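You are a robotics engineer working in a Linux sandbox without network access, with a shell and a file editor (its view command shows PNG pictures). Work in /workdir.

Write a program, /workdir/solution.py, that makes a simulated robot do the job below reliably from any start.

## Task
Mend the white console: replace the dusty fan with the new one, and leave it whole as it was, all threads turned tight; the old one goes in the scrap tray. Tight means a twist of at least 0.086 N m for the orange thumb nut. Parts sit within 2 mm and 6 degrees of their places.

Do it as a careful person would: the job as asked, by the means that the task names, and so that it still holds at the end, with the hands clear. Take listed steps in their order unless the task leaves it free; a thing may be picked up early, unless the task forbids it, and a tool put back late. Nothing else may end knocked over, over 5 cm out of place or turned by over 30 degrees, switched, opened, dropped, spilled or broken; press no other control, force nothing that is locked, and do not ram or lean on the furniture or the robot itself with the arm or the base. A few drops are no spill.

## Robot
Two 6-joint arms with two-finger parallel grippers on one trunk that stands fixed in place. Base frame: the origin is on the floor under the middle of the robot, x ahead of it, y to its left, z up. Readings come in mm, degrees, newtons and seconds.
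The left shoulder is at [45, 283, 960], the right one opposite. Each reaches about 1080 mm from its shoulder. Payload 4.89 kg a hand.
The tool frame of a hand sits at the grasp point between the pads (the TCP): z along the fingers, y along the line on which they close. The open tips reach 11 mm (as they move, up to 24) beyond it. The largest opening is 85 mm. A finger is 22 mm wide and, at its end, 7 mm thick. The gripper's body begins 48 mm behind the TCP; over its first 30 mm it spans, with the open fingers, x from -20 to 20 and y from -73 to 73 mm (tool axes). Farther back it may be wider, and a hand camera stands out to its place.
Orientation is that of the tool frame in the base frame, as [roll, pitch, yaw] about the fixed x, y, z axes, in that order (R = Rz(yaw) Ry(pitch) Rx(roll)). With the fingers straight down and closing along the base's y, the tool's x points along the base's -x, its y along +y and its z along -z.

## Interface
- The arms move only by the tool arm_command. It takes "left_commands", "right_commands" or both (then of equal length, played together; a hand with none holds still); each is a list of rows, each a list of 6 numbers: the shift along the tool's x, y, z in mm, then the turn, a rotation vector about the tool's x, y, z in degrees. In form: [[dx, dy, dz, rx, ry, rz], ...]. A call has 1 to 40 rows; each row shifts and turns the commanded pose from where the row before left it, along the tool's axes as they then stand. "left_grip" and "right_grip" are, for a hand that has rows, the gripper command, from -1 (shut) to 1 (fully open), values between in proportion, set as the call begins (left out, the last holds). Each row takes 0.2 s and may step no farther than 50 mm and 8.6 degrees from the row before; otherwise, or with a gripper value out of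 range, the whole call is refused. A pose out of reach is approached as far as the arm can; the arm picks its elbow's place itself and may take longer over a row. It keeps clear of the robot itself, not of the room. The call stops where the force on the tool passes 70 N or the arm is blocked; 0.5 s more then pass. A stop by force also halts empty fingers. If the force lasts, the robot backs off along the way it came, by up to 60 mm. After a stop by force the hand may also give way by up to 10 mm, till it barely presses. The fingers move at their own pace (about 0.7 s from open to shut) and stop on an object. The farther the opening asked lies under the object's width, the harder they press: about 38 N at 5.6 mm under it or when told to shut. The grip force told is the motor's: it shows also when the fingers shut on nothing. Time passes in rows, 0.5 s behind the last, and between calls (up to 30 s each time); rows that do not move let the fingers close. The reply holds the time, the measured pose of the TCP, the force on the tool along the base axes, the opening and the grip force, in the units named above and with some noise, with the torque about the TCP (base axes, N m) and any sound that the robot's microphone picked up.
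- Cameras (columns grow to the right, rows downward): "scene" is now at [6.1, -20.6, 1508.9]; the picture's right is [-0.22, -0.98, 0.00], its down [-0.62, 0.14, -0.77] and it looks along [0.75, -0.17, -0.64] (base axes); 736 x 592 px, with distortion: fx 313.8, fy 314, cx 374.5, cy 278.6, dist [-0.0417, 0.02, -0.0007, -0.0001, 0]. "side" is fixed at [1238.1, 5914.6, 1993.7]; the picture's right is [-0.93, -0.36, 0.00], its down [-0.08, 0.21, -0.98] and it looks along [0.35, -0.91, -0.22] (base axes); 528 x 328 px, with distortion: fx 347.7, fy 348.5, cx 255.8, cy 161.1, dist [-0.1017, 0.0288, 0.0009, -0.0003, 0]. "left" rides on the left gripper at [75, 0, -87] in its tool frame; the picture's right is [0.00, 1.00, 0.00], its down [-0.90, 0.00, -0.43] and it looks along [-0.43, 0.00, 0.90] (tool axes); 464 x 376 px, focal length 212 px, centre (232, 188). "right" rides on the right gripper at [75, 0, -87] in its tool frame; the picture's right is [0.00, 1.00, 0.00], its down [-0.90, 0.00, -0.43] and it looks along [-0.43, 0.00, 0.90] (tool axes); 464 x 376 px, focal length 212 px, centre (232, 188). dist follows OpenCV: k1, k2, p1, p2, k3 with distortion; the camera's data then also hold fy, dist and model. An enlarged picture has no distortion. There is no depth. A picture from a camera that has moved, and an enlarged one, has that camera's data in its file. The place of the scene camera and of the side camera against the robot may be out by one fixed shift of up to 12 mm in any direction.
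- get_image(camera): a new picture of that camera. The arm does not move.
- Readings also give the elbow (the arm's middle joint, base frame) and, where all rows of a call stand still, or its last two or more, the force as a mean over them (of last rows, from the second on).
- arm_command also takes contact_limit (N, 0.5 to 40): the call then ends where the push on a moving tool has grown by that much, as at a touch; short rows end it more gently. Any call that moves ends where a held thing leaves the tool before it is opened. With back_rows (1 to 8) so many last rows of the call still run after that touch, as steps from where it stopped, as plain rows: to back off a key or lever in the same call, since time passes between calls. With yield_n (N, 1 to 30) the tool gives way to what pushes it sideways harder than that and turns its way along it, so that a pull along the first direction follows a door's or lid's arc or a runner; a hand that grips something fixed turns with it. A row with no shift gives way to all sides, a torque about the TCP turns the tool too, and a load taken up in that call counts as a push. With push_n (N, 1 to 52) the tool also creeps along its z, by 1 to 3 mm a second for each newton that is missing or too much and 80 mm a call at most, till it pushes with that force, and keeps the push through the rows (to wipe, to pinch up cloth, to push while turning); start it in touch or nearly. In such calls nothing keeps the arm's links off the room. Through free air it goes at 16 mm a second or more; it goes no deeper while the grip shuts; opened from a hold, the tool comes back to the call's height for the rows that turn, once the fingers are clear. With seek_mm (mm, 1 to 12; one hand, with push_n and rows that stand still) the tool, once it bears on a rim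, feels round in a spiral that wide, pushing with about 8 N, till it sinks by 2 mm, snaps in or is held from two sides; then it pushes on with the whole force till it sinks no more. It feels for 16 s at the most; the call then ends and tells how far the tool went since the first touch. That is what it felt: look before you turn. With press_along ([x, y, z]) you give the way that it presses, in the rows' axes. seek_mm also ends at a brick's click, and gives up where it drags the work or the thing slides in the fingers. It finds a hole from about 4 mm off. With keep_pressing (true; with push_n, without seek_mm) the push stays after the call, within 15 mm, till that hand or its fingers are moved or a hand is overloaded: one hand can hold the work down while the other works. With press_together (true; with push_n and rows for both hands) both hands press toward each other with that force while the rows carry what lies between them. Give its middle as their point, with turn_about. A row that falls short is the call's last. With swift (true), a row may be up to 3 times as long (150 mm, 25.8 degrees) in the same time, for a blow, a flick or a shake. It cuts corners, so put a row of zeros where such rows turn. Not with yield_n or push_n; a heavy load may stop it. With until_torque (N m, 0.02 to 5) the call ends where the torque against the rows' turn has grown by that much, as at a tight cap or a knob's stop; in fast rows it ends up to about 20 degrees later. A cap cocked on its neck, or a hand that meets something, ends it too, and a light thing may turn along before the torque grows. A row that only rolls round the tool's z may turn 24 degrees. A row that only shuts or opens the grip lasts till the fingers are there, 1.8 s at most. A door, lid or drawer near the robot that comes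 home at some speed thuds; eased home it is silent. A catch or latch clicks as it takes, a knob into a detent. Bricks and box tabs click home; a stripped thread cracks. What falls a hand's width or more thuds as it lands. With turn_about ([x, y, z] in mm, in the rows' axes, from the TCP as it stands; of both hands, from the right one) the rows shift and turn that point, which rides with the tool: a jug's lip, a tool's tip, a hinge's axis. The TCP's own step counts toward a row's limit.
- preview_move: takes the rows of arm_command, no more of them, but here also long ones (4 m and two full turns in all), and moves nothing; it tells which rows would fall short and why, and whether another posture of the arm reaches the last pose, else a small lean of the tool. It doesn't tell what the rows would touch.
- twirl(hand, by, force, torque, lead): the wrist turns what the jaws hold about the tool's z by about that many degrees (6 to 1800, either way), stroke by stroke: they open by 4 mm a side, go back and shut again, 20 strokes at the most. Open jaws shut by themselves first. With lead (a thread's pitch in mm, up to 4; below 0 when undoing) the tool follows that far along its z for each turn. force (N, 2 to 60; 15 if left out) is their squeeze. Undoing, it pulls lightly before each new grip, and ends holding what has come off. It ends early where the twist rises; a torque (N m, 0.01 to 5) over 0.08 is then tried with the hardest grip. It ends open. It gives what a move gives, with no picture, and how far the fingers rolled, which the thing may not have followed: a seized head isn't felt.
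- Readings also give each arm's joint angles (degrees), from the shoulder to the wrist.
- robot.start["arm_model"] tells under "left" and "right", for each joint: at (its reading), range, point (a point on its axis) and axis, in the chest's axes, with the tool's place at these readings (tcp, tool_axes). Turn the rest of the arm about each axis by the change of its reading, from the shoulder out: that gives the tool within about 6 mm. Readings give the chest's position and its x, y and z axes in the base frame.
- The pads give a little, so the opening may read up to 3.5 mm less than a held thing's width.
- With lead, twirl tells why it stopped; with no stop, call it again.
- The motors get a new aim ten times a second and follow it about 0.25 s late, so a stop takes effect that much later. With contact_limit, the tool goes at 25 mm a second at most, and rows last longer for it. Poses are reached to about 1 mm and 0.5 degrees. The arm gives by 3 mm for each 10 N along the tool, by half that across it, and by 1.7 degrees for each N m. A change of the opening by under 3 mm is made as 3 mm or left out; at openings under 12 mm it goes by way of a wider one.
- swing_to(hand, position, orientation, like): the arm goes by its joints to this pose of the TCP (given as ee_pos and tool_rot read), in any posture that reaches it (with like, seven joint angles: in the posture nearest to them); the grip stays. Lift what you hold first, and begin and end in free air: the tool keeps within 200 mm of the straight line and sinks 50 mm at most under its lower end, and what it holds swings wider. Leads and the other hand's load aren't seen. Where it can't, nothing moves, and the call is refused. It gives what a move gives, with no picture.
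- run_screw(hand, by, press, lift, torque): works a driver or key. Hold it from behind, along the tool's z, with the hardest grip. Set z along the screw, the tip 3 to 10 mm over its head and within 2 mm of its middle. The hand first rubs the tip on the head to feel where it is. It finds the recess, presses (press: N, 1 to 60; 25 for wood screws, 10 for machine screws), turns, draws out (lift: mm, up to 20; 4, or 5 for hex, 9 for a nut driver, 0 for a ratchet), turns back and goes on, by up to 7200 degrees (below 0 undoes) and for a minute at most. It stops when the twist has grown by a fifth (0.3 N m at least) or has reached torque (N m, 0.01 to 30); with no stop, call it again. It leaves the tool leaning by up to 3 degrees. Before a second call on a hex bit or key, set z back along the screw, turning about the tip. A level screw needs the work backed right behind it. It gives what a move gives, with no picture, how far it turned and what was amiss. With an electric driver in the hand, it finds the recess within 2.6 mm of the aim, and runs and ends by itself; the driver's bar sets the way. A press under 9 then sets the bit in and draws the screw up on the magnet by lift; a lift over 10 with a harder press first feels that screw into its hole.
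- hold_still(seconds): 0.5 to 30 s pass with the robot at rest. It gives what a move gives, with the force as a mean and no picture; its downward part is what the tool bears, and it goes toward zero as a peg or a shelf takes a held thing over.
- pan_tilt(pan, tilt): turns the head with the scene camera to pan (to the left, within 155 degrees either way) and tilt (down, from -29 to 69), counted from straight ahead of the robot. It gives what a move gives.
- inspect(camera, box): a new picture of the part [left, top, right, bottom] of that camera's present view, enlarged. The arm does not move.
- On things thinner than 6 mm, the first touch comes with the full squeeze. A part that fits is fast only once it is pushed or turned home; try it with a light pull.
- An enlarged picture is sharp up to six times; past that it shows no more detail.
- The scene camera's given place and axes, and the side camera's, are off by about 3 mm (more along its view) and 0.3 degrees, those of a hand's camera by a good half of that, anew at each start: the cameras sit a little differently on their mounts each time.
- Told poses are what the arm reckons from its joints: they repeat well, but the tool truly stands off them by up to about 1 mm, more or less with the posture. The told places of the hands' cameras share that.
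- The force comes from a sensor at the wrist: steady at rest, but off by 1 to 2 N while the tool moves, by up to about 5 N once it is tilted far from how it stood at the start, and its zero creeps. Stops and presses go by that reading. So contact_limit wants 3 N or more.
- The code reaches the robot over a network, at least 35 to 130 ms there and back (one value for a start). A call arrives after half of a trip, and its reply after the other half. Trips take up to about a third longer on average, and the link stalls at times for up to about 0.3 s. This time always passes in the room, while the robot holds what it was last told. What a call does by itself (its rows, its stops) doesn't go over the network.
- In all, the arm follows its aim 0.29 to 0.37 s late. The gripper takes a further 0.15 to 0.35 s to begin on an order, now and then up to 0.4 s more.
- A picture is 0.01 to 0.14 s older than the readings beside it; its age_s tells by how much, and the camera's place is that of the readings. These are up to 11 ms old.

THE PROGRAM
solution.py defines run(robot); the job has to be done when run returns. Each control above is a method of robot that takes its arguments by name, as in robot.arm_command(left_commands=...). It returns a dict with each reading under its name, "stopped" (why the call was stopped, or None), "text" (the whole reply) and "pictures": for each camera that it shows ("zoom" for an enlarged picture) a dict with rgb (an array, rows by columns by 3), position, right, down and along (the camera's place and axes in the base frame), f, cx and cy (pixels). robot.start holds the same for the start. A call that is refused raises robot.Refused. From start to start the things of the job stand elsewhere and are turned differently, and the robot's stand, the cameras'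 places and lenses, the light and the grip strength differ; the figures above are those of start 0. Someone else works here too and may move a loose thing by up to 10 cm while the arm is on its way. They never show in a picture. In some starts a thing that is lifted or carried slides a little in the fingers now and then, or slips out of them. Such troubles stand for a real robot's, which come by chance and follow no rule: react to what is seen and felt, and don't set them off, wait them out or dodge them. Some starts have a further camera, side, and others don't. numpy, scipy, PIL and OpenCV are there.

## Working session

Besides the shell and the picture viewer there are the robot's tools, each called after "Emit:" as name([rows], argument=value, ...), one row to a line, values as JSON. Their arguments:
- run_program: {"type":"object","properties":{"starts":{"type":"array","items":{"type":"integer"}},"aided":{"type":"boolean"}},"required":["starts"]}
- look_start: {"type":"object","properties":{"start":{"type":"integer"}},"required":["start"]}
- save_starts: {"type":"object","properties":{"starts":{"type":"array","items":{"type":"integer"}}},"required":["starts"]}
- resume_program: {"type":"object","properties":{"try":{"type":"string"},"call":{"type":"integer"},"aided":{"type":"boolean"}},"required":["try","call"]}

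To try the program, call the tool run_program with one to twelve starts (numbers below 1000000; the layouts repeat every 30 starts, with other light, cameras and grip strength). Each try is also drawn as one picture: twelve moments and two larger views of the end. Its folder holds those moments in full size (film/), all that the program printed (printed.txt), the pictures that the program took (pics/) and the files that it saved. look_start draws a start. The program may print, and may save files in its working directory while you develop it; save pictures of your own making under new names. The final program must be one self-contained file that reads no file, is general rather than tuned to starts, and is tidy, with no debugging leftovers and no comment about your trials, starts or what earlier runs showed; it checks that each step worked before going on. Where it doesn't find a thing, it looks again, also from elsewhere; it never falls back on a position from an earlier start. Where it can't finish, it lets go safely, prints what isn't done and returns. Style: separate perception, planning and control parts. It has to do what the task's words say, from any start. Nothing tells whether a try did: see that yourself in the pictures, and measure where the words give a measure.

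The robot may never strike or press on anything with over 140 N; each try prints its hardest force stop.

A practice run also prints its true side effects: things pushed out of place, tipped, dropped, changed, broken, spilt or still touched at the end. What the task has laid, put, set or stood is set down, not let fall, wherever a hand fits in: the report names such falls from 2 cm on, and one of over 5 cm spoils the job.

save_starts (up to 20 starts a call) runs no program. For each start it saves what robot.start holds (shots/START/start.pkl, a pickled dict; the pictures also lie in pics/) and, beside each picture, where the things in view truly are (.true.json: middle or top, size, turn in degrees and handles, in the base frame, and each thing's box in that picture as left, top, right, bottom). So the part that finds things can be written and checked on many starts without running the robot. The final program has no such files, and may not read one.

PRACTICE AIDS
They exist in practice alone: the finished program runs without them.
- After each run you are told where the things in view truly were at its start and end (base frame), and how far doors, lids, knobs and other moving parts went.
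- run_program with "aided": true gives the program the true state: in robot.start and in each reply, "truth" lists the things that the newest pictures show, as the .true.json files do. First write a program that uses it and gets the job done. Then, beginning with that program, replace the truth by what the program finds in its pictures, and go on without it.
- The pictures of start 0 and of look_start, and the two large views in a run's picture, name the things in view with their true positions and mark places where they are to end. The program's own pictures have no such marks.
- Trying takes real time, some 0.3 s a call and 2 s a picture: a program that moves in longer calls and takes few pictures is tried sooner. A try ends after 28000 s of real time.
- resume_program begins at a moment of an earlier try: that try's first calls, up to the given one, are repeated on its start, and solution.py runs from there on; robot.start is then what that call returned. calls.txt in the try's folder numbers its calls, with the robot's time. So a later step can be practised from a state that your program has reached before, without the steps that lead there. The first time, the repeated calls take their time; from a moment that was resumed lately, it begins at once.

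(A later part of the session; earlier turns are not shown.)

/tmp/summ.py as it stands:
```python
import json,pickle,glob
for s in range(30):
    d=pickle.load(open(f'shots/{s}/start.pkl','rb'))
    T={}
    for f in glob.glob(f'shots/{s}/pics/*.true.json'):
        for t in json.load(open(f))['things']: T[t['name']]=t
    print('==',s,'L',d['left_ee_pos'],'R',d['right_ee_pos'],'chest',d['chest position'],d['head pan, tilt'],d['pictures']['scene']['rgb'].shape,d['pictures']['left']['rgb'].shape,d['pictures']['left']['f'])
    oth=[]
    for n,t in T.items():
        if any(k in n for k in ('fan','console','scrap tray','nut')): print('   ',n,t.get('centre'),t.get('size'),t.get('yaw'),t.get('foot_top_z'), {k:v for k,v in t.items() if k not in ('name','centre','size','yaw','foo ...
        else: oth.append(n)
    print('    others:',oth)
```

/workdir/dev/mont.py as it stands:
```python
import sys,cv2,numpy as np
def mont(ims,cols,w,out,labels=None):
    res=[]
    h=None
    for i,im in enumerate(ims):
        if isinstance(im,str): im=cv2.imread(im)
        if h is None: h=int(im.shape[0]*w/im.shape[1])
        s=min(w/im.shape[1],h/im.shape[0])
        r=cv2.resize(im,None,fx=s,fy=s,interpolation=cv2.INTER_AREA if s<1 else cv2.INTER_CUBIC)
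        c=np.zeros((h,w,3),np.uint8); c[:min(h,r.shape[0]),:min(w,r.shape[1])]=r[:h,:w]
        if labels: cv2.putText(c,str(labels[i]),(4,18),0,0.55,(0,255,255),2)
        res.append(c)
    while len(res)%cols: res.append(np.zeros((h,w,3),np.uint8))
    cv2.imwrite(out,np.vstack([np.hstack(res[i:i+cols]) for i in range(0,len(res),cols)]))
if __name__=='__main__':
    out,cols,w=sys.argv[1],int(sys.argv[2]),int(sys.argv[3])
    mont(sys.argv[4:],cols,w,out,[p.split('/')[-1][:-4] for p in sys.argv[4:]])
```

```bash
cd /workdir; sed -i "s/d\['head pan, tilt'\]/d.get('head pan, tilt')/; s/range(30)/range(13,30)/" /tmp/summ.py; python3 /tmp/summ.py | grep -v others; python3 -c "
import pickle
for s in range(30):
    d=pickle.load(open(f'shots/{s}/start.pkl','rb'))
    p=d['pictures']['scene']; print(s,list(d['pictures']),p['position'],p['f'],p.get('model'),d.get('head pan, tilt'))
print(pickle.load(open(f'shots/13/start.pkl','rb'))['text'])
"
```

```text
== 13 L [563.1, 239.5, 1106.0] R [647.1, -176.8, 1063.3] chest [-0.0, 0.1, 960.0] None (592, 736, 3) (376, 464, 3) 211.8
    new fan [520.0, 134.0, 757.0] [60.0, 60.0, 15.0] 48.0 [750.0, 765.0] {}
    fan hatch [746.0, -4.0, 821.0] [130.0, 130.0, 18.0] -45.0 [812.0, 830.0] {}
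    white console [746.0, -4.0, 784.0] [250.0, 180.0, 68.0] -45.0 [750.0, 818.0] {}
    scrap tray [661.0, 216.0, 762.0] [115.0, 105.0, 25.0] -45.0 [750.0, 775.0] {}
    console work board [767.0, 18.0, 749.0] [700.0, 300.0, 19.0] -45.0 [740.0, 759.0] {}
== 14 L [688.9, 236.0, 1020.4] R [612.2, -361.0, 1105.1] chest [-0.1, -0.2, 959.9] [-0.3, 49.5] (592, 736, 3) (376, 464, 3) 211.8
    new fan [511.0, -3.0, 757.0] [60.0, 60.0, 15.0] -22.0 [750.0, 765.0] {}
    fan hatch [711.0, -110.0, 821.0] [130.0, 130.0, 18.0] -45.0 [812.0, 830.0] {}
    scrap tray [626.0, 110.0, 762.0] [115.0, 105.0, 25.0] -45.0 [750.0, 775.0] {}
    console leaflet [934.0, 138.0, 873.0] [420.0, 193.0, 265.0] -55.0 [740.0, 1005.0] {}
== 15 L [552.0, 99.0, 1070.8] R [508.5, -333.8, 1034.4] chest [-0.0, 0.1, 960.0] [-2.3, 48.3] (592, 736, 3) (376, 464, 3) 211.8
    new fan [500.0, -43.0, 757.0] [60.0, 60.0, 15.0] 127.0 [750.0, 765.0] {}
    fan hatch [746.0, -145.0, 821.0] [130.0, 130.0, 18.0] -45.0 [812.0, 830.0] {}
    scrap tray [661.0, 74.0, 762.0] [115.0, 105.0, 25.0] -45.0 [750.0, 775.0] {}
    white console [746.0, -145.0, 784.0] [250.0, 180.0, 68.0] -45.0 [750.0, 818.0] {}
    console work board [767.0, -124.0, 749.0] [700.0, 300.0, 19.0] -45.0 [740.0, 759.0] {}
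== 16 L [646.8, 202.4, 1027.9] R [552.4, -241.0, 1079.5] chest [-0.0, 0.2, 959.9] [2.1, 45.9] (592, 736, 3) (376, 464, 3) 211.8
    new fan [598.0, 40.0, 757.0] [60.0, 60.0, 15.0] -159.0 [750.0, 765.0] {}
    fan hatch [817.0, -74.0, 821.0] [130.0, 130.0, 18.0] -45.0 [812.0, 830.0] {}
    scrap tray [732.0, 145.0, 762.0] [115.0, 105.0, 25.0] -45.0 [750.0, 775.0] {}
    white console [817.0, -74.0, 784.0] [250.0, 180.0, 68.0] -45.0 [750.0, 818.0] {}
== 17 L [512.5, 227.0, 1118.2] R [533.4, -173.3, 1105.2] chest [0.2, -0.2, 960.0] [4.1, 49.2] (592, 736, 3) (376, 464, 3) 211.8
    new fan [496.0, 0.0, 756.0] [60.0, 60.0, 15.0] 138.0 [740.0, 773.0] {}
    fan hatch [711.0, -39.0, 821.0] [130.0, 130.0, 18.0] -45.0 [812.0, 830.0] {}
    scrap tray [626.0, 180.0, 762.0] [115.0, 105.0, 25.0] -45.0 [750.0, 775.0] {}
    white console [711.0, -39.0, 784.0] [250.0, 180.0, 68.0] -45.0 [750.0, 818.0] {}
    console work board [732.0, -18.0, 749.0] [700.0, 300.0, 19.0] -45.0 [740.0, 759.0] {}
== 18 L [381.6, -72.9, 1084.8] R [427.6, -664.0, 1070.0] chest [-0.0, 0.1, 960.0] [-33.3, 54.2] (592, 736, 3) (376, 464, 3) 211.8
    new fan [311.0, -298.0, 757.0] [60.0, 60.0, 15.0] -33.0 [750.0, 765.0] {}
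    fan hatch [425.0, -530.0, 821.0] [130.0, 130.0, 18.0] -90.0 [812.0, 830.0] {}
    white console [425.0, -530.0, 784.0] [250.0, 180.0, 68.0] -90.0 [750.0, 818.0] {}
    console work board [455.0, -530.0, 749.0] [700.0, 300.0, 19.0] -90.0 [740.0, 759.0] {}
    scrap tray [520.0, -315.0, 762.0] [115.0, 105.0, 25.0] -90.0 [750.0, 775.0] {}
== 19 L [583.2, 188.4, 1044.8] R [662.5, -306.7, 1085.5] chest [-0.2, 0.1, 959.9] [1.0, 49.2] (592, 736, 3) (376, 464, 3) 211.8
    new fan [516.0, 8.0, 757.0] [60.0, 60.0, 15.0] -119.0 [750.0, 765.0] {}
    fan hatch [711.0, -110.0, 821.0] [130.0, 130.0, 18.0] -45.0 [812.0, 830.0] {}
    scrap tray [626.0, 110.0, 762.0] [115.0, 105.0, 25.0] -45.0 [750.0, 775.0] {}
    white console [711.0, -110.0, 784.0] [250.0, 180.0, 68.0] -45.0 [750.0, 818.0] {}
== 20 L [592.5, 341.6, 1014.3] R [583.3, -205.3, 1039.8] chest [0.1, -0.1, 960.1] [7.1, 47.8] (592, 736, 3) (376, 464, 3) 211.8
    new fan [549.0, 124.0, 757.0] [60.0, 60.0, 15.0] 124.0 [750.0, 765.0] {}
    fan hatch [746.0, -4.0, 821.0] [130.0, 130.0, 18.0] -45.0 [812.0, 830.0] {}
    scrap tray [661.0, 216.0, 762.0] [115.0, 105.0, 25.0] -45.0 [750.0, 775.0] {}
    white console [746.0, -4.0, 784.0] [250.0, 180.0, 68.0] -45.0 [750.0, 818.0] {}
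== 21 L [557.9, -55.7, 1040.6] R [377.1, -541.3, 1119.3] chest [-0.0, -0.0, 959.9] [-39.6, 54.8] (592, 736, 3) (376, 464, 3) 211.8
    new fan [319.0, -246.0, 757.0] [60.0, 60.0, 15.0] -38.0 [750.0, 765.0] {}
    fan hatch [425.0, -480.0, 821.0] [130.0, 130.0, 18.0] -90.0 [812.0, 830.0] {}
    white console [425.0, -480.0, 784.0] [250.0, 180.0, 68.0] -90.0 [750.0, 818.0] {}
    scrap tray [520.0, -265.0, 762.0] [115.0, 105.0, 25.0] -90.0 [750.0, 775.0] {}
== 22 L [472.1, -44.8, 1103.0] R [429.6, -650.7, 1041.9] chest [0.1, 0.0, 959.9] [-42.6, 53.4] (592, 736, 3) (376, 464, 3) 211.8
    new fan [324.0, -269.0, 757.0] [60.0, 60.0, 15.0] -3.0 [750.0, 765.0] {}
    fan hatch [425.0, -530.0, 821.0] [130.0, 130.0, 18.0] -90.0 [812.0, 830.0] {}
    white console [425.0, -530.0, 784.0] [250.0, 180.0, 68.0] -90.0 [750.0, 818.0] {}
    console work board [455.0, -530.0, 749.0] [700.0, 300.0, 19.0] -90.0 [740.0, 759.0] {}
    scrap tray [447.0, -289.0, 762.0] [115.0, 105.0, 25.0] 131.0 [750.0, 775.0] {}
== 23 L [564.6, 196.6, 1121.1] R [554.4, -288.2, 1053.6] chest [-0.1, 0.0, 960.0] [3.4, 48.0] (592, 736, 3) (376, 464, 3) 211.8
    new fan [574.0, -6.0, 757.0] [60.0, 60.0, 15.0] 112.0 [750.0, 765.0] {}
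    fan hatch [781.0, -110.0, 821.0] [130.0, 130.0, 18.0] -45.0 [812.0, 830.0] {}
    white console [781.0, -110.0, 784.0] [250.0, 180.0, 68.0] -45.0 [750.0, 818.0] {}
    scrap tray [697.0, 110.0, 762.0] [115.0, 105.0, 25.0] -45.0 [750.0, 775.0] {}
    console work board [803.0, -88.0, 749.0] [700.0, 300.0, 19.0] -45.0 [740.0, 759.0] {}
== 24 L [516.5, 217.7, 1105.7] R [648.9, -273.9, 1075.8] chest [-0.1, 0.0, 960.1] [3.9, 48.9] (592, 736, 3) (376, 464, 3) 211.8
    new fan [489.0, 105.0, 757.0] [60.0, 60.0, 15.0] 17.0 [750.0, 765.0] {}
    fan hatch [746.0, -4.0, 821.0] [130.0, 130.0, 18.0] -45.0 [812.0, 830.0] {}
    scrap tray [661.0, 216.0, 762.0] [115.0, 105.0, 25.0] -45.0 [750.0, 775.0] {}
    white console [746.0, -4.0, 784.0] [250.0, 180.0, 68.0] -45.0 [750.0, 818.0] {}
== 25 L [570.7, 360.8, 1072.9] R [527.7, -188.5, 1022.4] chest [-0.1, -0.1, 959.9] [8.4, 49.4] (592, 736, 3) (376, 464, 3) 211.8
    new fan [473.0, 152.0, 757.0] [60.0, 60.0, 15.0] -66.0 [750.0, 765.0] {}
    fan hatch [711.0, 32.0, 821.0] [130.0, 130.0, 18.0] -45.0 [812.0, 830.0] {}
    scrap tray [626.0, 251.0, 762.0] [115.0, 105.0, 25.0] -45.0 [750.0, 775.0] {}
    white console [711.0, 32.0, 784.0] [250.0, 180.0, 68.0] -45.0 [750.0, 818.0] {}
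== 26 L [537.2, 160.5, 1040.2] R [512.8, -368.1, 1119.4] chest [0.1, -0.0, 960.0] [-3.2, 49.2] (592, 736, 3) (376, 464, 3) 211.8
    new fan [475.0, -59.0, 755.0] [60.0, 60.0, 15.0] 145.0 [740.0, 770.0] {}
    fan hatch [746.0, -145.0, 821.0] [130.0, 130.0, 18.0] -45.0 [812.0, 830.0] {}
    scrap tray [575.0, 47.0, 762.0] [115.0, 105.0, 25.0] -151.0 [750.0, 775.0] {}
== 27 L [630.2, 207.6, 1041.1] R [525.7, -195.3, 1104.8] chest [-0.1, -0.0, 960.0] [1.5, 49.6] (592, 736, 3) (376, 464, 3) 211.8
    new fan [511.0, 23.0, 757.0] [60.0, 60.0, 15.0] 8.0 [750.0, 765.0] {}
    fan hatch [711.0, -39.0, 821.0] [130.0, 130.0, 18.0] -45.0 [812.0, 830.0] {}
    scrap tray [626.0, 180.0, 762.0] [115.0, 105.0, 25.0] -45.0 [750.0, 775.0] {}
    console leaflet [889.0, 246.0, 873.0] [420.0, 193.0, 265.0] -47.0 [740.0, 1005.0] {}
    white console [711.0, -39.0, 784.0] [250.0, 180.0, 68.0] -45.0 [750.0, 818.0] {}
    console work board [732.0, -18.0, 749.0] [700.0, 300.0, 19.0] -45.0 [740.0, 759.0] {}
== 28 L [526.7, 191.1, 1031.4] R [499.5, -253.8, 1091.6] chest [-0.0, -0.1, 960.0] [-15.2, 43.9] (592, 736, 3) (376, 464, 3) 211.8
    new fan [552.0, -50.0, 757.0] [60.0, 60.0, 15.0] 66.0 [750.0, 765.0] {}
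    fan hatch [746.0, -145.0, 821.0] [130.0, 130.0, 18.0] -45.0 [812.0, 830.0] {}
    scrap tray [661.0, 74.0, 762.0] [115.0, 105.0, 25.0] -45.0 [750.0, 775.0] {}
    white console [746.0, -145.0, 784.0] [250.0, 180.0, 68.0] -45.0 [750.0, 818.0] {}
== 29 L [530.2, 180.9, 1041.6] R [512.4, -227.2, 1055.8] chest [-0.0, 0.1, 960.0] [-3.7, 46.0] (592, 736, 3) (376, 464, 3) 211.8
    new fan [585.0, -8.0, 757.0] [60.0, 60.0, 15.0] 140.0 [750.0, 765.0] {}
    fan hatch [781.0, -110.0, 821.0] [130.0, 130.0, 18.0] -45.0 [812.0, 830.0] {}
    scrap tray [697.0, 110.0, 762.0] [115.0, 105.0, 25.0] -45.0 [750.0, 775.0] {}
    white console [781.0, -110.0, 784.0] [250.0, 180.0, 68.0] -45.0 [750.0, 818.0] {}
0 ['scene', 'right', 'left', 'side'] [   6.1  -20.6 1508.9] 313.8 radial [-12.6, 39.8]
1 ['scene', 'right', 'left', 'side'] [7.0000e-01 8.0000e-01 1.4958e+03] 348.0 radial [0.5, 48.1]
2 ['scene', 'right', 'left', 'side'] [7.0000e-01 7.1000e+00 1.4961e+03] 330.2 radial [4.7, 47.9]
3 ['scene', 'right', 'left', 'side'] [  -1.8   -7.3 1492.7] 342.2 radial [-5.0, 50.2]
4 ['scene', 'right', 'left', 'side'] [  10.4  -18.7 1517.6] 332.6 radial [-11.0, 34.7]
5 ['scene', 'right', 'left', 'side'] [ -24.1  -49.9 1486.4] 313.8 radial [-38.9, 54.6]
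6 ['scene', 'right', 'left', 'side'] [  -1.9    9.9 1492.9] 397.7 radial [6.7, 50.0]
7 ['scene', 'right', 'left', 'side'] [1.0000e+00 2.4000e+00 1.4962e+03] 301.9 radial [1.6, 47.8]
8 ['scene', 'right', 'left', 'side'] [  10.4    5.8 1513.8] 349.6 radial [3.4, 36.8]
9 ['scene', 'right', 'left', 'side'] [   6.6  -18.  1508.9] 319.2 radial [-11.0, 39.8]
10 ['scene', 'right', 'left', 'side'] [-1.0000e-01  8.6000e+00  1.4952e+03] 321.2 radial [5.7, 48.5]
11 ['scene', 'right', 'left', 'side'] [  -2.9   23.3 1495.1] 316.1 radial [15.6, 48.5]
12 ['scene', 'right', 'left', 'side'] [   1.6   11.3 1498.2] 302.4 radial [7.4, 46.5]
13 ['scene', 'right', 'left', 'side'] [ 831.1 4460.5 1769. ] 311.4 radial None
14 ['scene', 'right', 'left', 'side'] [-7.0000e-01 -3.0000e-01  1.4937e+03] 403.0 radial [-0.3, 49.5]
15 ['scene', 'right', 'left', 'side'] [ 5.0000e-01 -3.5000e+00  1.4955e+03] 319.5 radial [-2.3, 48.3]
16 ['scene', 'right', 'left', 'side'] [   2.9    3.2 1499.1] 343.2 radial [2.1, 45.9]
17 ['scene', 'right', 'left', 'side'] [-6.0000e-01  6.2000e+00  1.4942e+03] 361.1 radial [4.1, 49.2]
18 ['scene', 'right', 'left', 'side'] [ -19.2  -43.8 1486.9] 389.0 radial [-33.3, 54.2]
19 ['scene', 'right', 'left', 'side'] [-4.0000e-01  1.5000e+00  1.4942e+03] 414.9 radial [1.0, 49.2]
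20 ['scene', 'right', 'left', 'side'] [4.0000e-01 1.0800e+01 1.4963e+03] 316.3 radial [7.1, 47.8]
21 ['scene', 'right', 'left', 'side'] [ -24.9  -50.5 1486.1] 374.8 radial [-39.6, 54.8]
22 ['scene', 'right', 'left', 'side'] [ -26.5  -54.8 1488. ] 345.3 radial [-42.6, 53.4]
23 ['scene', 'right', 'left', 'side'] [6.0000e-01 5.1000e+00 1.4958e+03] 366.8 radial [3.4, 48.0]
24 ['scene', 'right', 'left', 'side'] [-3.0000e-01  6.0000e+00  1.4946e+03] 369.4 radial [3.9, 48.9]
25 ['scene', 'right', 'left', 'side'] [  -1.6   12.4 1493.8] 305.7 radial [8.4, 49.4]
26 ['scene', 'right', 'left'] [-5.0000e-01 -4.7000e+00  1.4942e+03] 307.1 radial [-3.2, 49.2]
27 ['scene', 'right', 'left', 'side'] [-8.0000e-01  2.2000e+00  1.4936e+03] 376.0 radial [1.5, 49.6]
28 ['scene', 'right', 'left'] [   1.7  -23.9 1502.3] 417.6 radial [-15.2, 43.9]
29 ['scene', 'right', 'left', 'side'] [   2.7   -5.8 1499.1] 397.6 radial [-3.7, 46.0]
t: 0.0
left_ee_pos: [563.1, 239.5, 1106.0]
left_tool_rot: [179.9, 0.2, 179.8]
left_contact_force: [0.0, 0.0, 0.0]
left_ft_torque: [0.0, 0.0, 0.0]
left_width: 85.1
left_finger_force: 0.0
left_joint angles: [5.3, 3.6, 0.0, 91.8, 95.6, 90.1, 5.1]
left_elbow: [86.1, 411.0, 1384.1]
right_ee_pos: [647.1, -176.8, 1063.3]
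right_tool_rot: [180.0, 0.0, 180.0]
right_contact_force: [0.0, 0.0, 0.0]
right_ft_torque: [0.0, 0.0, 0.0]
right_width: 85.1
right_finger_force: 0.0
right_joint angles: [10.3, 18.3, 0.0, 80.2, 98.5, 90.0, 10.3]
right_elbow: [189.9, -389.1, 1362.9]
chest position: [-0.0, 0.1, 960.0]
chest axes: [[1.0, 0.0, 0.0], [0.0, 1.0, 0.0], [0.0, 0.0, 1.0]]
```

View /workdir/dev/scenes0.png

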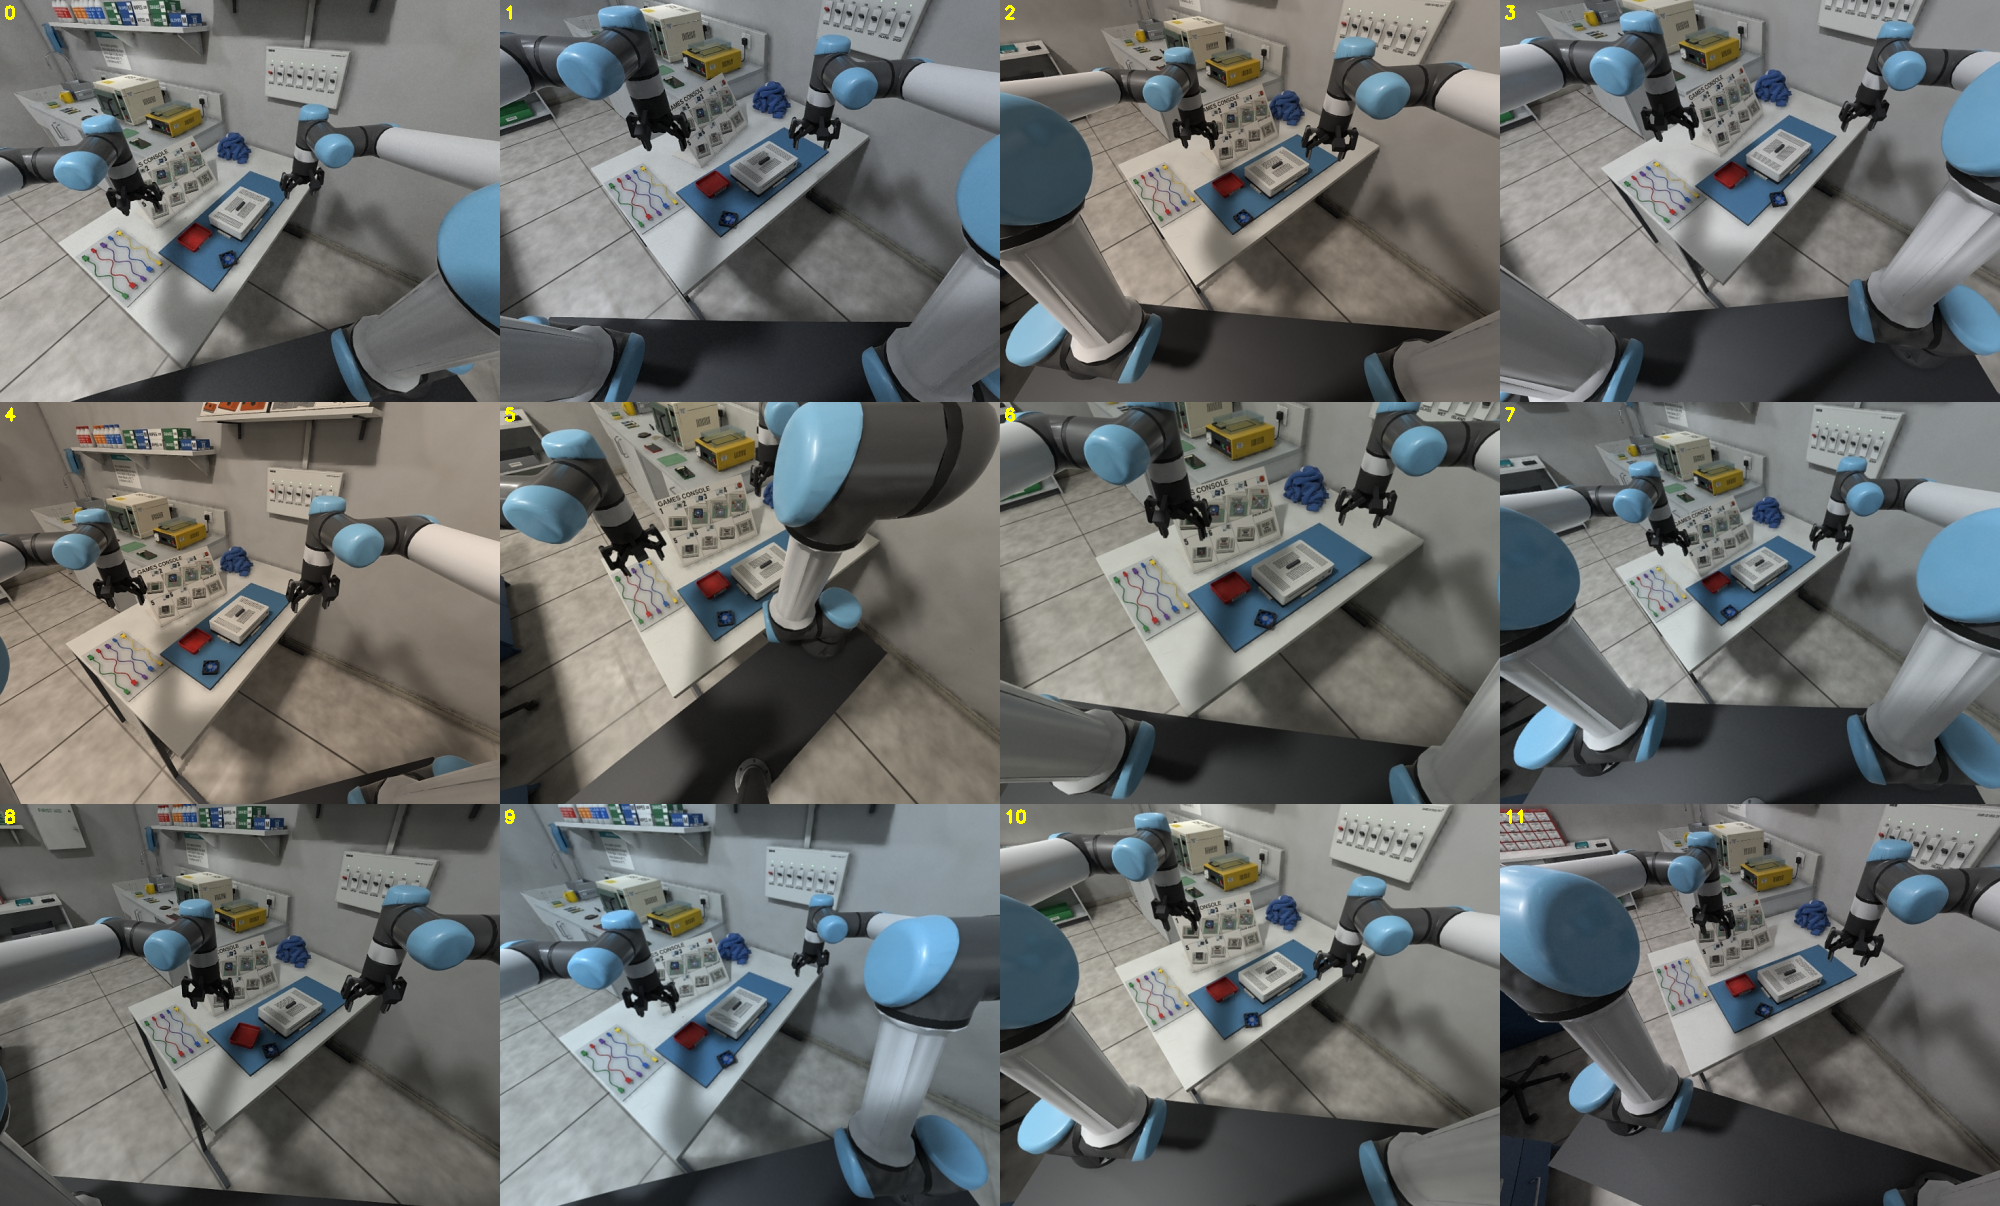

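View /workdir/dev/scenes1.png

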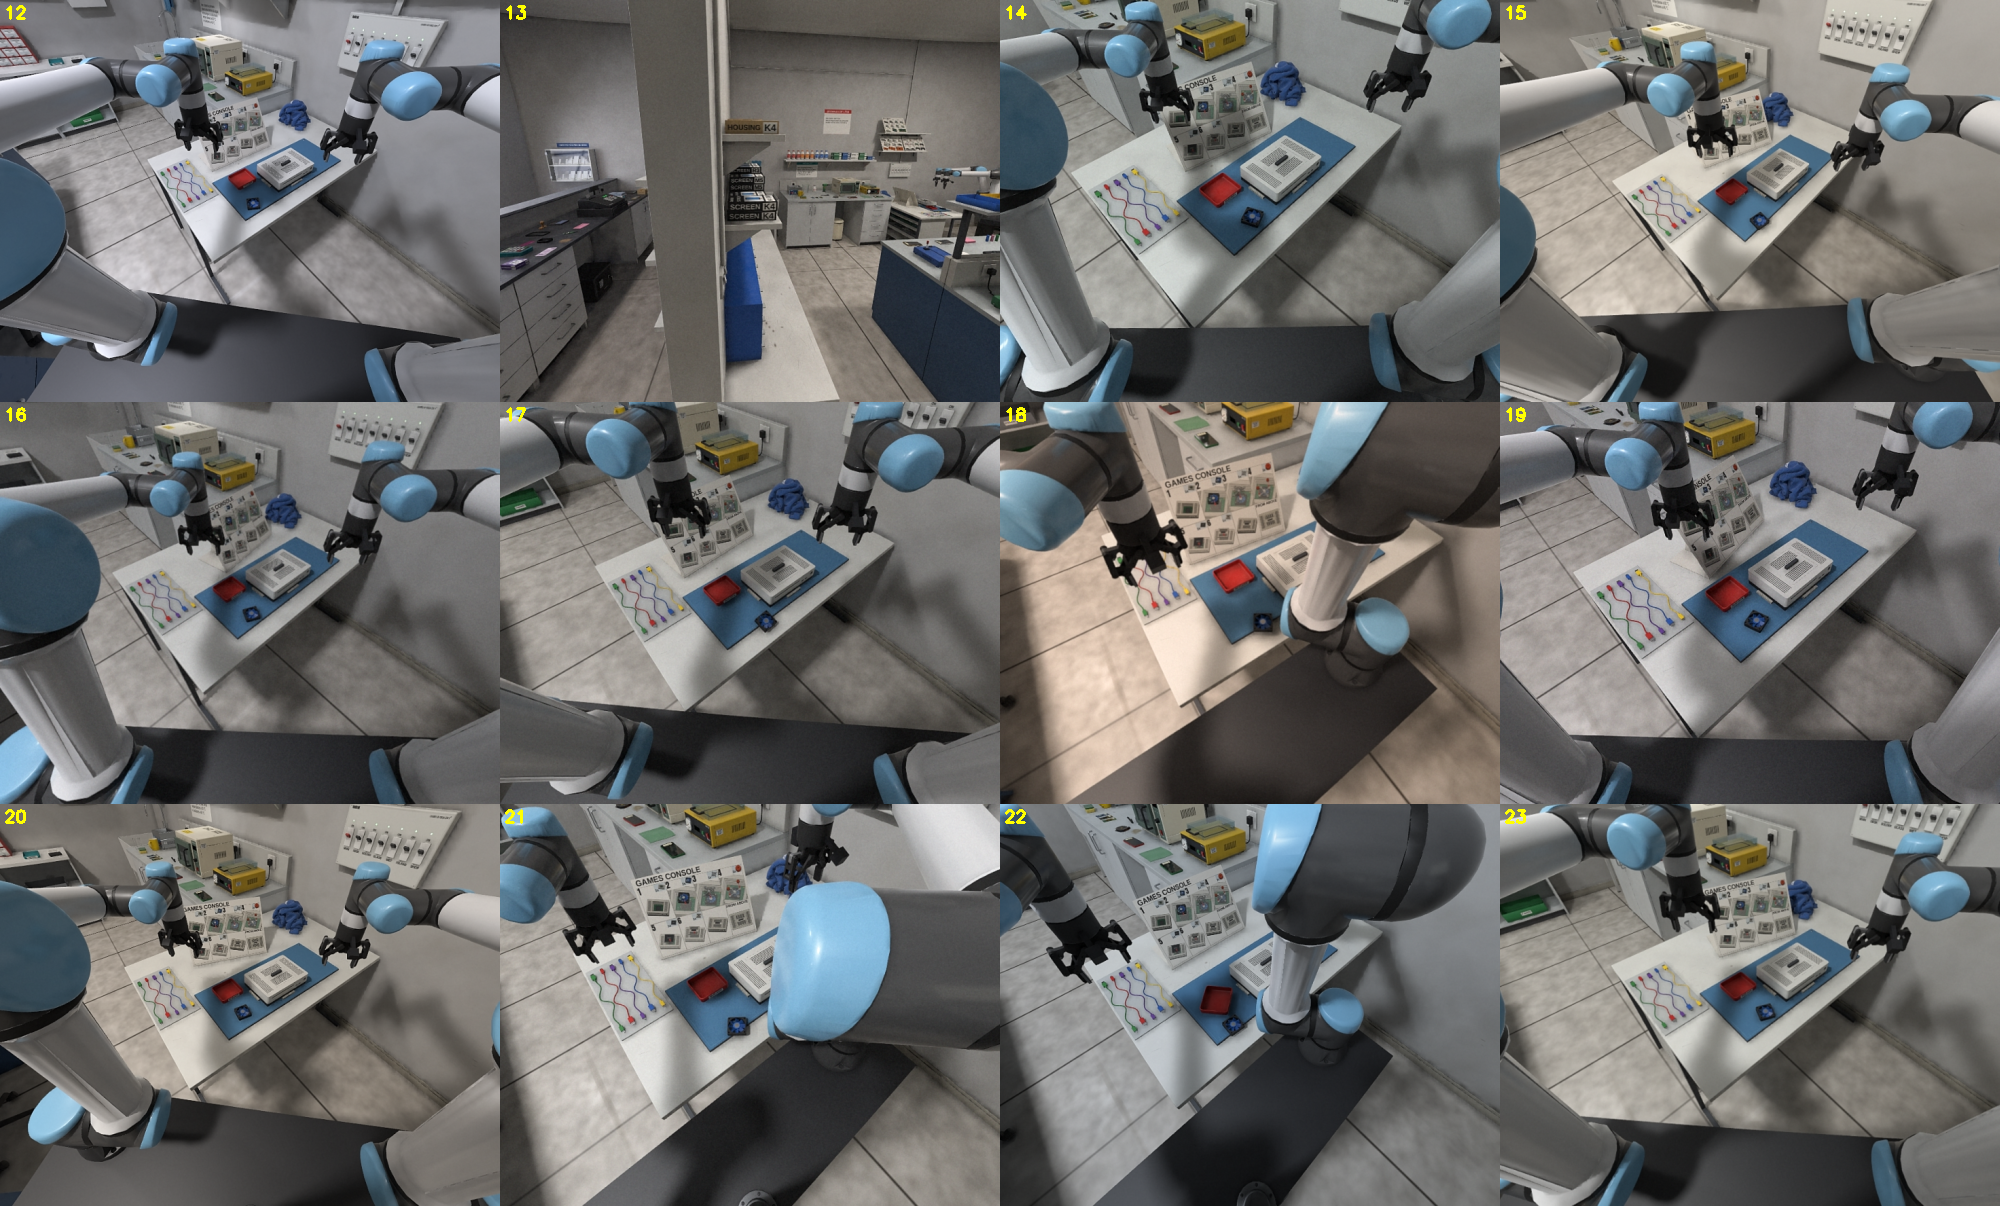

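View /workdir/dev/scenes2.png

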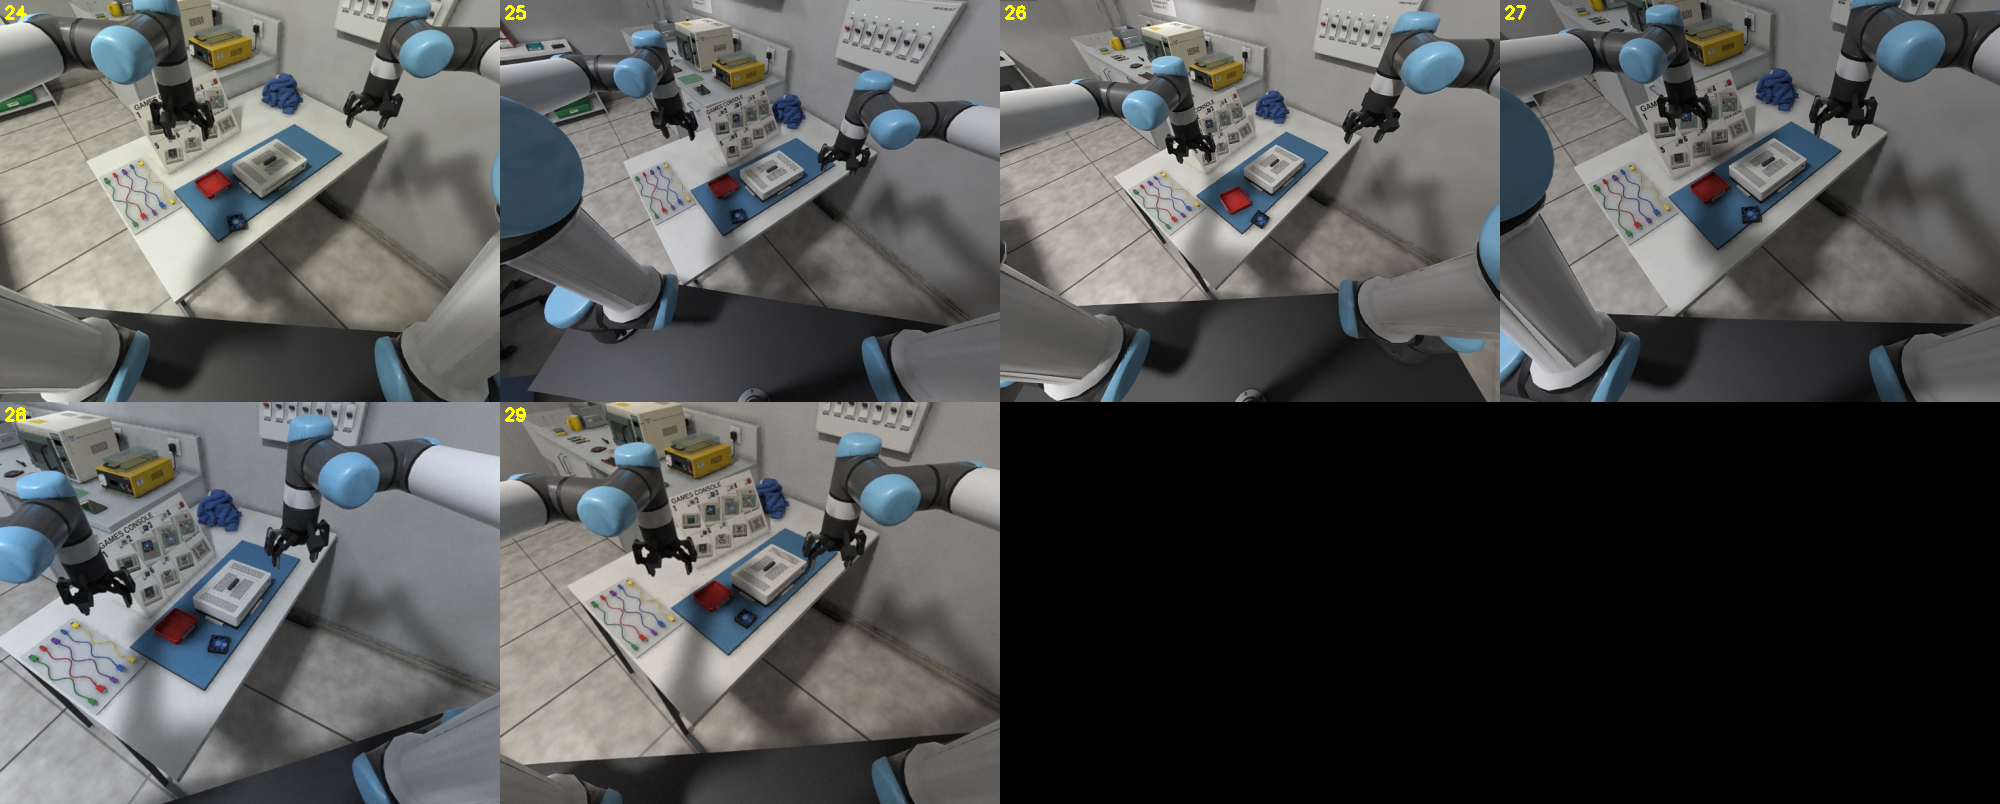

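```bash
cd /workdir; python3 -c "
import cv2
im=cv2.imread('shots/21/pics/000_scene.png')
cv2.imwrite('dev/t.png',cv2.resize(im[60:380,170:420],None,fx=3,fy=3,interpolation=cv2.INTER_CUBIC))
"
cat > solution.py <<'E'
def run(robot):
    r=robot.inspect(camera='scene', box=[195,80,385,240])
    print(r['text'])
    r=robot.inspect(camera='scene', box=[195,85,300,170])
    r=robot.inspect(camera='scene', box=[280,80,385,165])
    r=robot.inspect(camera='scene', box=[215,150,320,235])
    r=robot.inspect(camera='scene', box=[285,135,390,220])
    print({k:(v if k!='rgb' else v.shape) for k,v in r['pictures']['zoom'].items()})
E
```

```text
(no output)
```

Emit:
run_program(starts=[21], aided=true)

```text
start 21: the program ran to its end; ended at 1 s after 5 calls; force stops 0; side effects: none; picture: runs/003_start21/film.png
truly, at the start (base frame, mm): new fan middle [319.0, -246.0, 757.0], turned -38.0 degrees; fan hatch middle [425.0, -480.0, 821.0], turned -90.0 degrees; scrap top [520.0, -265.0, 754.0], turned -90.0 degrees; blue flat plug middle [564.0, -61.0, 749.0], turned 90.0 degrees; purple small plug middle [553.0, -23.0, 749.0], turned 90.0 degrees; yellow small plug middle [556.0, -99.0, 749.0], turned 90.0 degrees; red flat plug middle [562.0, 15.0, 749.0], turned 90.0 degrees; green small plug middle [552.0, 53.0, 749.0], turned 90.0 degrees; purple lead middle [694.0, -23.0, 747.0]; yellow lead middle [697.0, -99.0, 747.0]; blue lead middle [707.0, -61.0, 747.0]; lead mat middle [700.0, -23.0, 742.0], turned -90.0 degrees; red lead middle [705.0, 15.0, 747.0]; green lead middle [693.0, 53.0, 747.0]; white console middle [425.0, -480.0, 784.0], turned -90.0 degrees; scrap tray middle [520.0, -265.0, 762.0], turned -90.0 degrees
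truly, at the end (base frame, mm): new fan middle [319.0, -246.0, 757.0], turned -38.0 degrees; fan hatch middle [425.0, -480.0, 821.0], turned -90.0 degrees; scrap top [520.0, -265.0, 754.0], turned -90.0 degrees; blue flat plug middle [564.0, -61.0, 749.0], turned 90.0 degrees; purple small plug middle [553.0, -23.0, 749.0], turned 90.0 degrees; yellow small plug middle [556.0, -99.0, 749.0], turned 90.0 degrees; red flat plug middle [562.0, 15.0, 749.0], turned 90.0 degrees; green small plug middle [552.0, 53.0, 749.0], turned 90.0 degrees; purple lead middle [694.0, -23.0, 747.0]; yellow lead middle [697.0, -99.0, 747.0]; blue lead middle [707.0, -61.0, 747.0]; lead mat middle [700.0, -23.0, 742.0], turned -90.0 degrees; red lead middle [705.0, 15.0, 747.0]; green lead middle [693.0, 53.0, 747.0]; white console middle [425.0, -480.0, 784.0], turned -90.0 degrees; scrap tray middle [520.0, -265.0, 762.0], turned -90.0 degrees
3.61 times; it has an f, cx and cy of its own
{'position': array([ -24.9,  -50.5, 1486.1]), 'right': array([-0.6371, -0.7708,  0.    ]), 'down': array([-0.6297,  0.5204, -0.5768]), 'along': array([ 0.4446, -0.3675, -0.8169]), 'f': 2570.0, 'cx': 623.6, 'cy': 990.6, 'age_s': 0.056, 'rgb': (589, 736, 3)}
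```

```bash
cd /workdir; ls -R runs/003_start21 | head -50; cat runs/003_start21/calls.txt; python3 dev/mont.py dev/t.png 2 736 $(ls runs/003_start21/pics/*zoom*.png | tail -4)
```

```text
runs/003_start21:
calls.txt
film
film.png
pics
printed.txt
solution.py

runs/003_start21/film:
00_0s.png
01_0s.png
02_0s.png
03_0s.png
04_0s.png
05_0s.png
06_1s.png
07_1s.png
08_1s.png
09_1s.png
10_1s.png
11_1s.png

runs/003_start21/pics:
000_left.json
000_left.png
000_right.json
000_right.png
000_scene.json
000_scene.png
000_side.json
000_side.png
001_zoom.json
001_zoom.png
002_zoom.json
002_zoom.png
003_zoom.json
003_zoom.png
004_zoom.json
004_zoom.png
005_zoom.json
005_zoom.png
1 0.1 s inspect
2 0.3 s inspect
3 0.4 s inspect
4 0.6 s inspect
5 0.7 s inspect
```

View /workdir/dev/t.png

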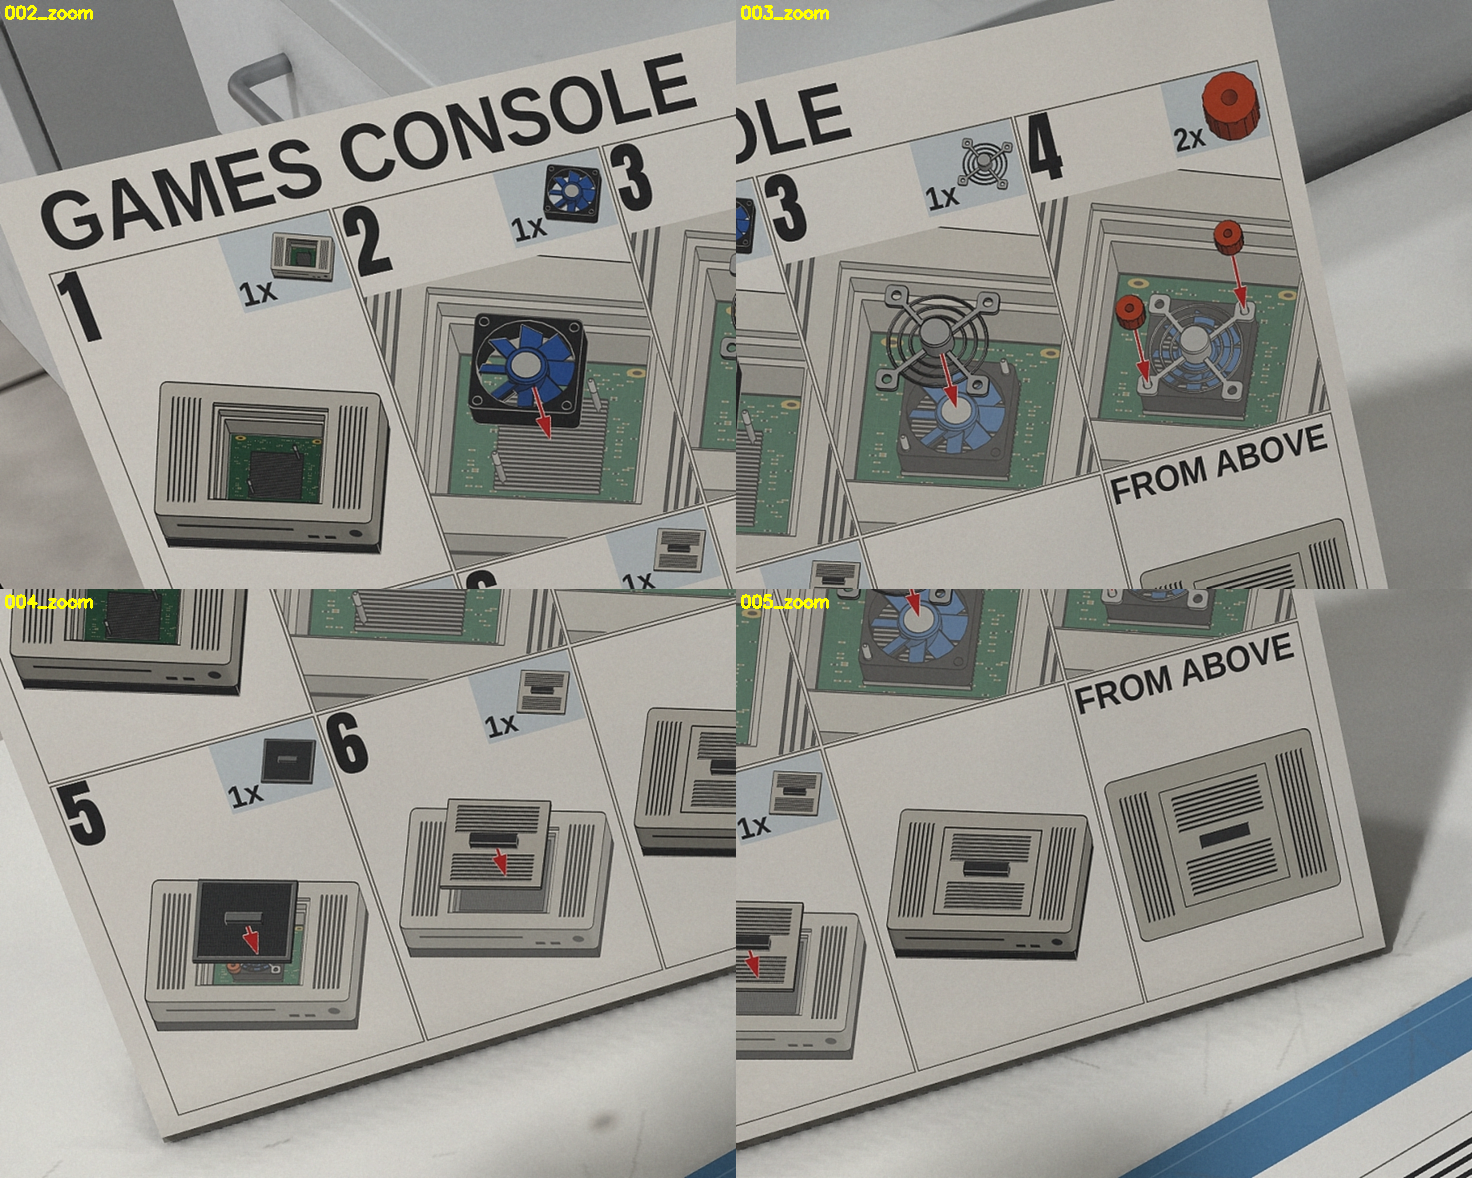

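```bash
cd /workdir; cat > dev/lib0.py <<'E'
import numpy as np, json
from scipy.spatial.transform import Rotation as Rot
def R_of(rpy): return Rot.from_euler('xyz',rpy,degrees=True).as_matrix()
def down(heading):
    """tool pointing down, tool -x along heading"""
    h=np.radians(heading); x=-np.array([np.cos(h),np.sin(h),0]); z=np.array([0,0,-1.]); return np.column_stack([x,np.cross(z,x),z])
class Arm:
    def __init__(s,robot,hand):
        s.robot,s.hand=robot,hand; s.r=robot.start; s.sync(); s.truth={}
        s.upd(s.r)
    def upd(s,r):
        s.r=r
        tr=r.get('truth')
        if tr:
            for t in (tr if isinstance(tr,list) else tr.get('things',[])): s.truth[t['name']]=t
        return r
    def sync(s):
        s.p=np.array(s.r[s.hand+'_ee_pos'],float); s.R=R_of(s.r[s.hand+'_tool_rot'])
    def show(s,tag=''):
        r=s.r;h=s.hand
        print(tag,'t',r.get('t'),'pos',r[h+'_ee_pos'],'cmd',np.round(s.p,1),'rot',r[h+'_tool_rot'],'F',r[h+'_contact_force'],'T',r[h+'_ft_torque'],'w',r[h+'_width'],r[h+'_finger_force'],'stop',r['stopped'],'pics',list(r.get('pictures',{})))
    def go(s,p=None,R=None,step=40,astep=8,width=None,tail=0,tag='',**kw):
        p=s.p if p is None else np.array(p,float); R=s.R if R is None else R
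        rv=Rot.from_matrix(s.R.T@R).as_rotvec()
        n=max(1,int(np.ceil(np.linalg.norm(p-s.p)/step)),int(np.ceil(np.degrees(np.linalg.norm(rv))/astep)))
        rows=[];Rc=s.R
        for i in range(n):
            rows.append([*map(float,Rc.T@(p-s.p)/n),*map(float,np.degrees(rv)/n)]); Rc=Rc@Rot.from_rotvec(rv/n).as_matrix()
        rows+=[[0]*6]*tail
        a={s.hand+'_commands':rows}
        if width is not None: a[s.hand+'_grip']=float(np.clip(width/42.5-1,-1,1))
        s.upd(s.robot.arm_command(**a,**kw)); s.p,s.R=p,R
        s.show(tag)
        if s.r['stopped']: s.sync()
        return s.r
    def pic(s):
        r=s.robot.get_image(camera=s.hand); 
        tr=r.get('truth')
        if tr:
            for t in (tr if isinstance(tr,list) else tr.get('things',[])): s.truth[t['name']]=t
        return r
    def zoom(s,box): return s.robot.inspect(camera=s.hand,box=box)
E
cat dev/lib0.py - > solution.py <<'E'
def run(robot):
    a=Arm(robot,'right')
    print(type(robot.start['truth']))
    h=a.truth['fan hatch']; c=np.array(h['centre']); yaw=h['yaw']
    u=np.array([np.cos(np.radians(yaw)),np.sin(np.radians(yaw)),0]); v=np.array([-u[1],u[0],0])
    P=lambda U,V,z: np.array([c[0],c[1],0])+U*u+V*v+np.array([0,0,z])
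    R=down(yaw)
    a.go(P(0,0,1000),R); print(a.r['text']); print(a.r.keys())
    r=a.pic(); print(r['text'], r.keys())
    a.go(P(0,0,900),R); a.pic(); a.zoom([116,60,348,248])
    a.go(P(0,0,850),R,width=40); a.pic()
    a.go(P(0,0,842),R,width=40,tail=2)
    a.go(P(0,0,815),R,step=3,contact_limit=4); print(a.r['text'])
    a.go(a.p+[0,0,2],tail=2)
    a.pic()
    print(json.dumps(a.truth))
E
```

```text
(no output)
```

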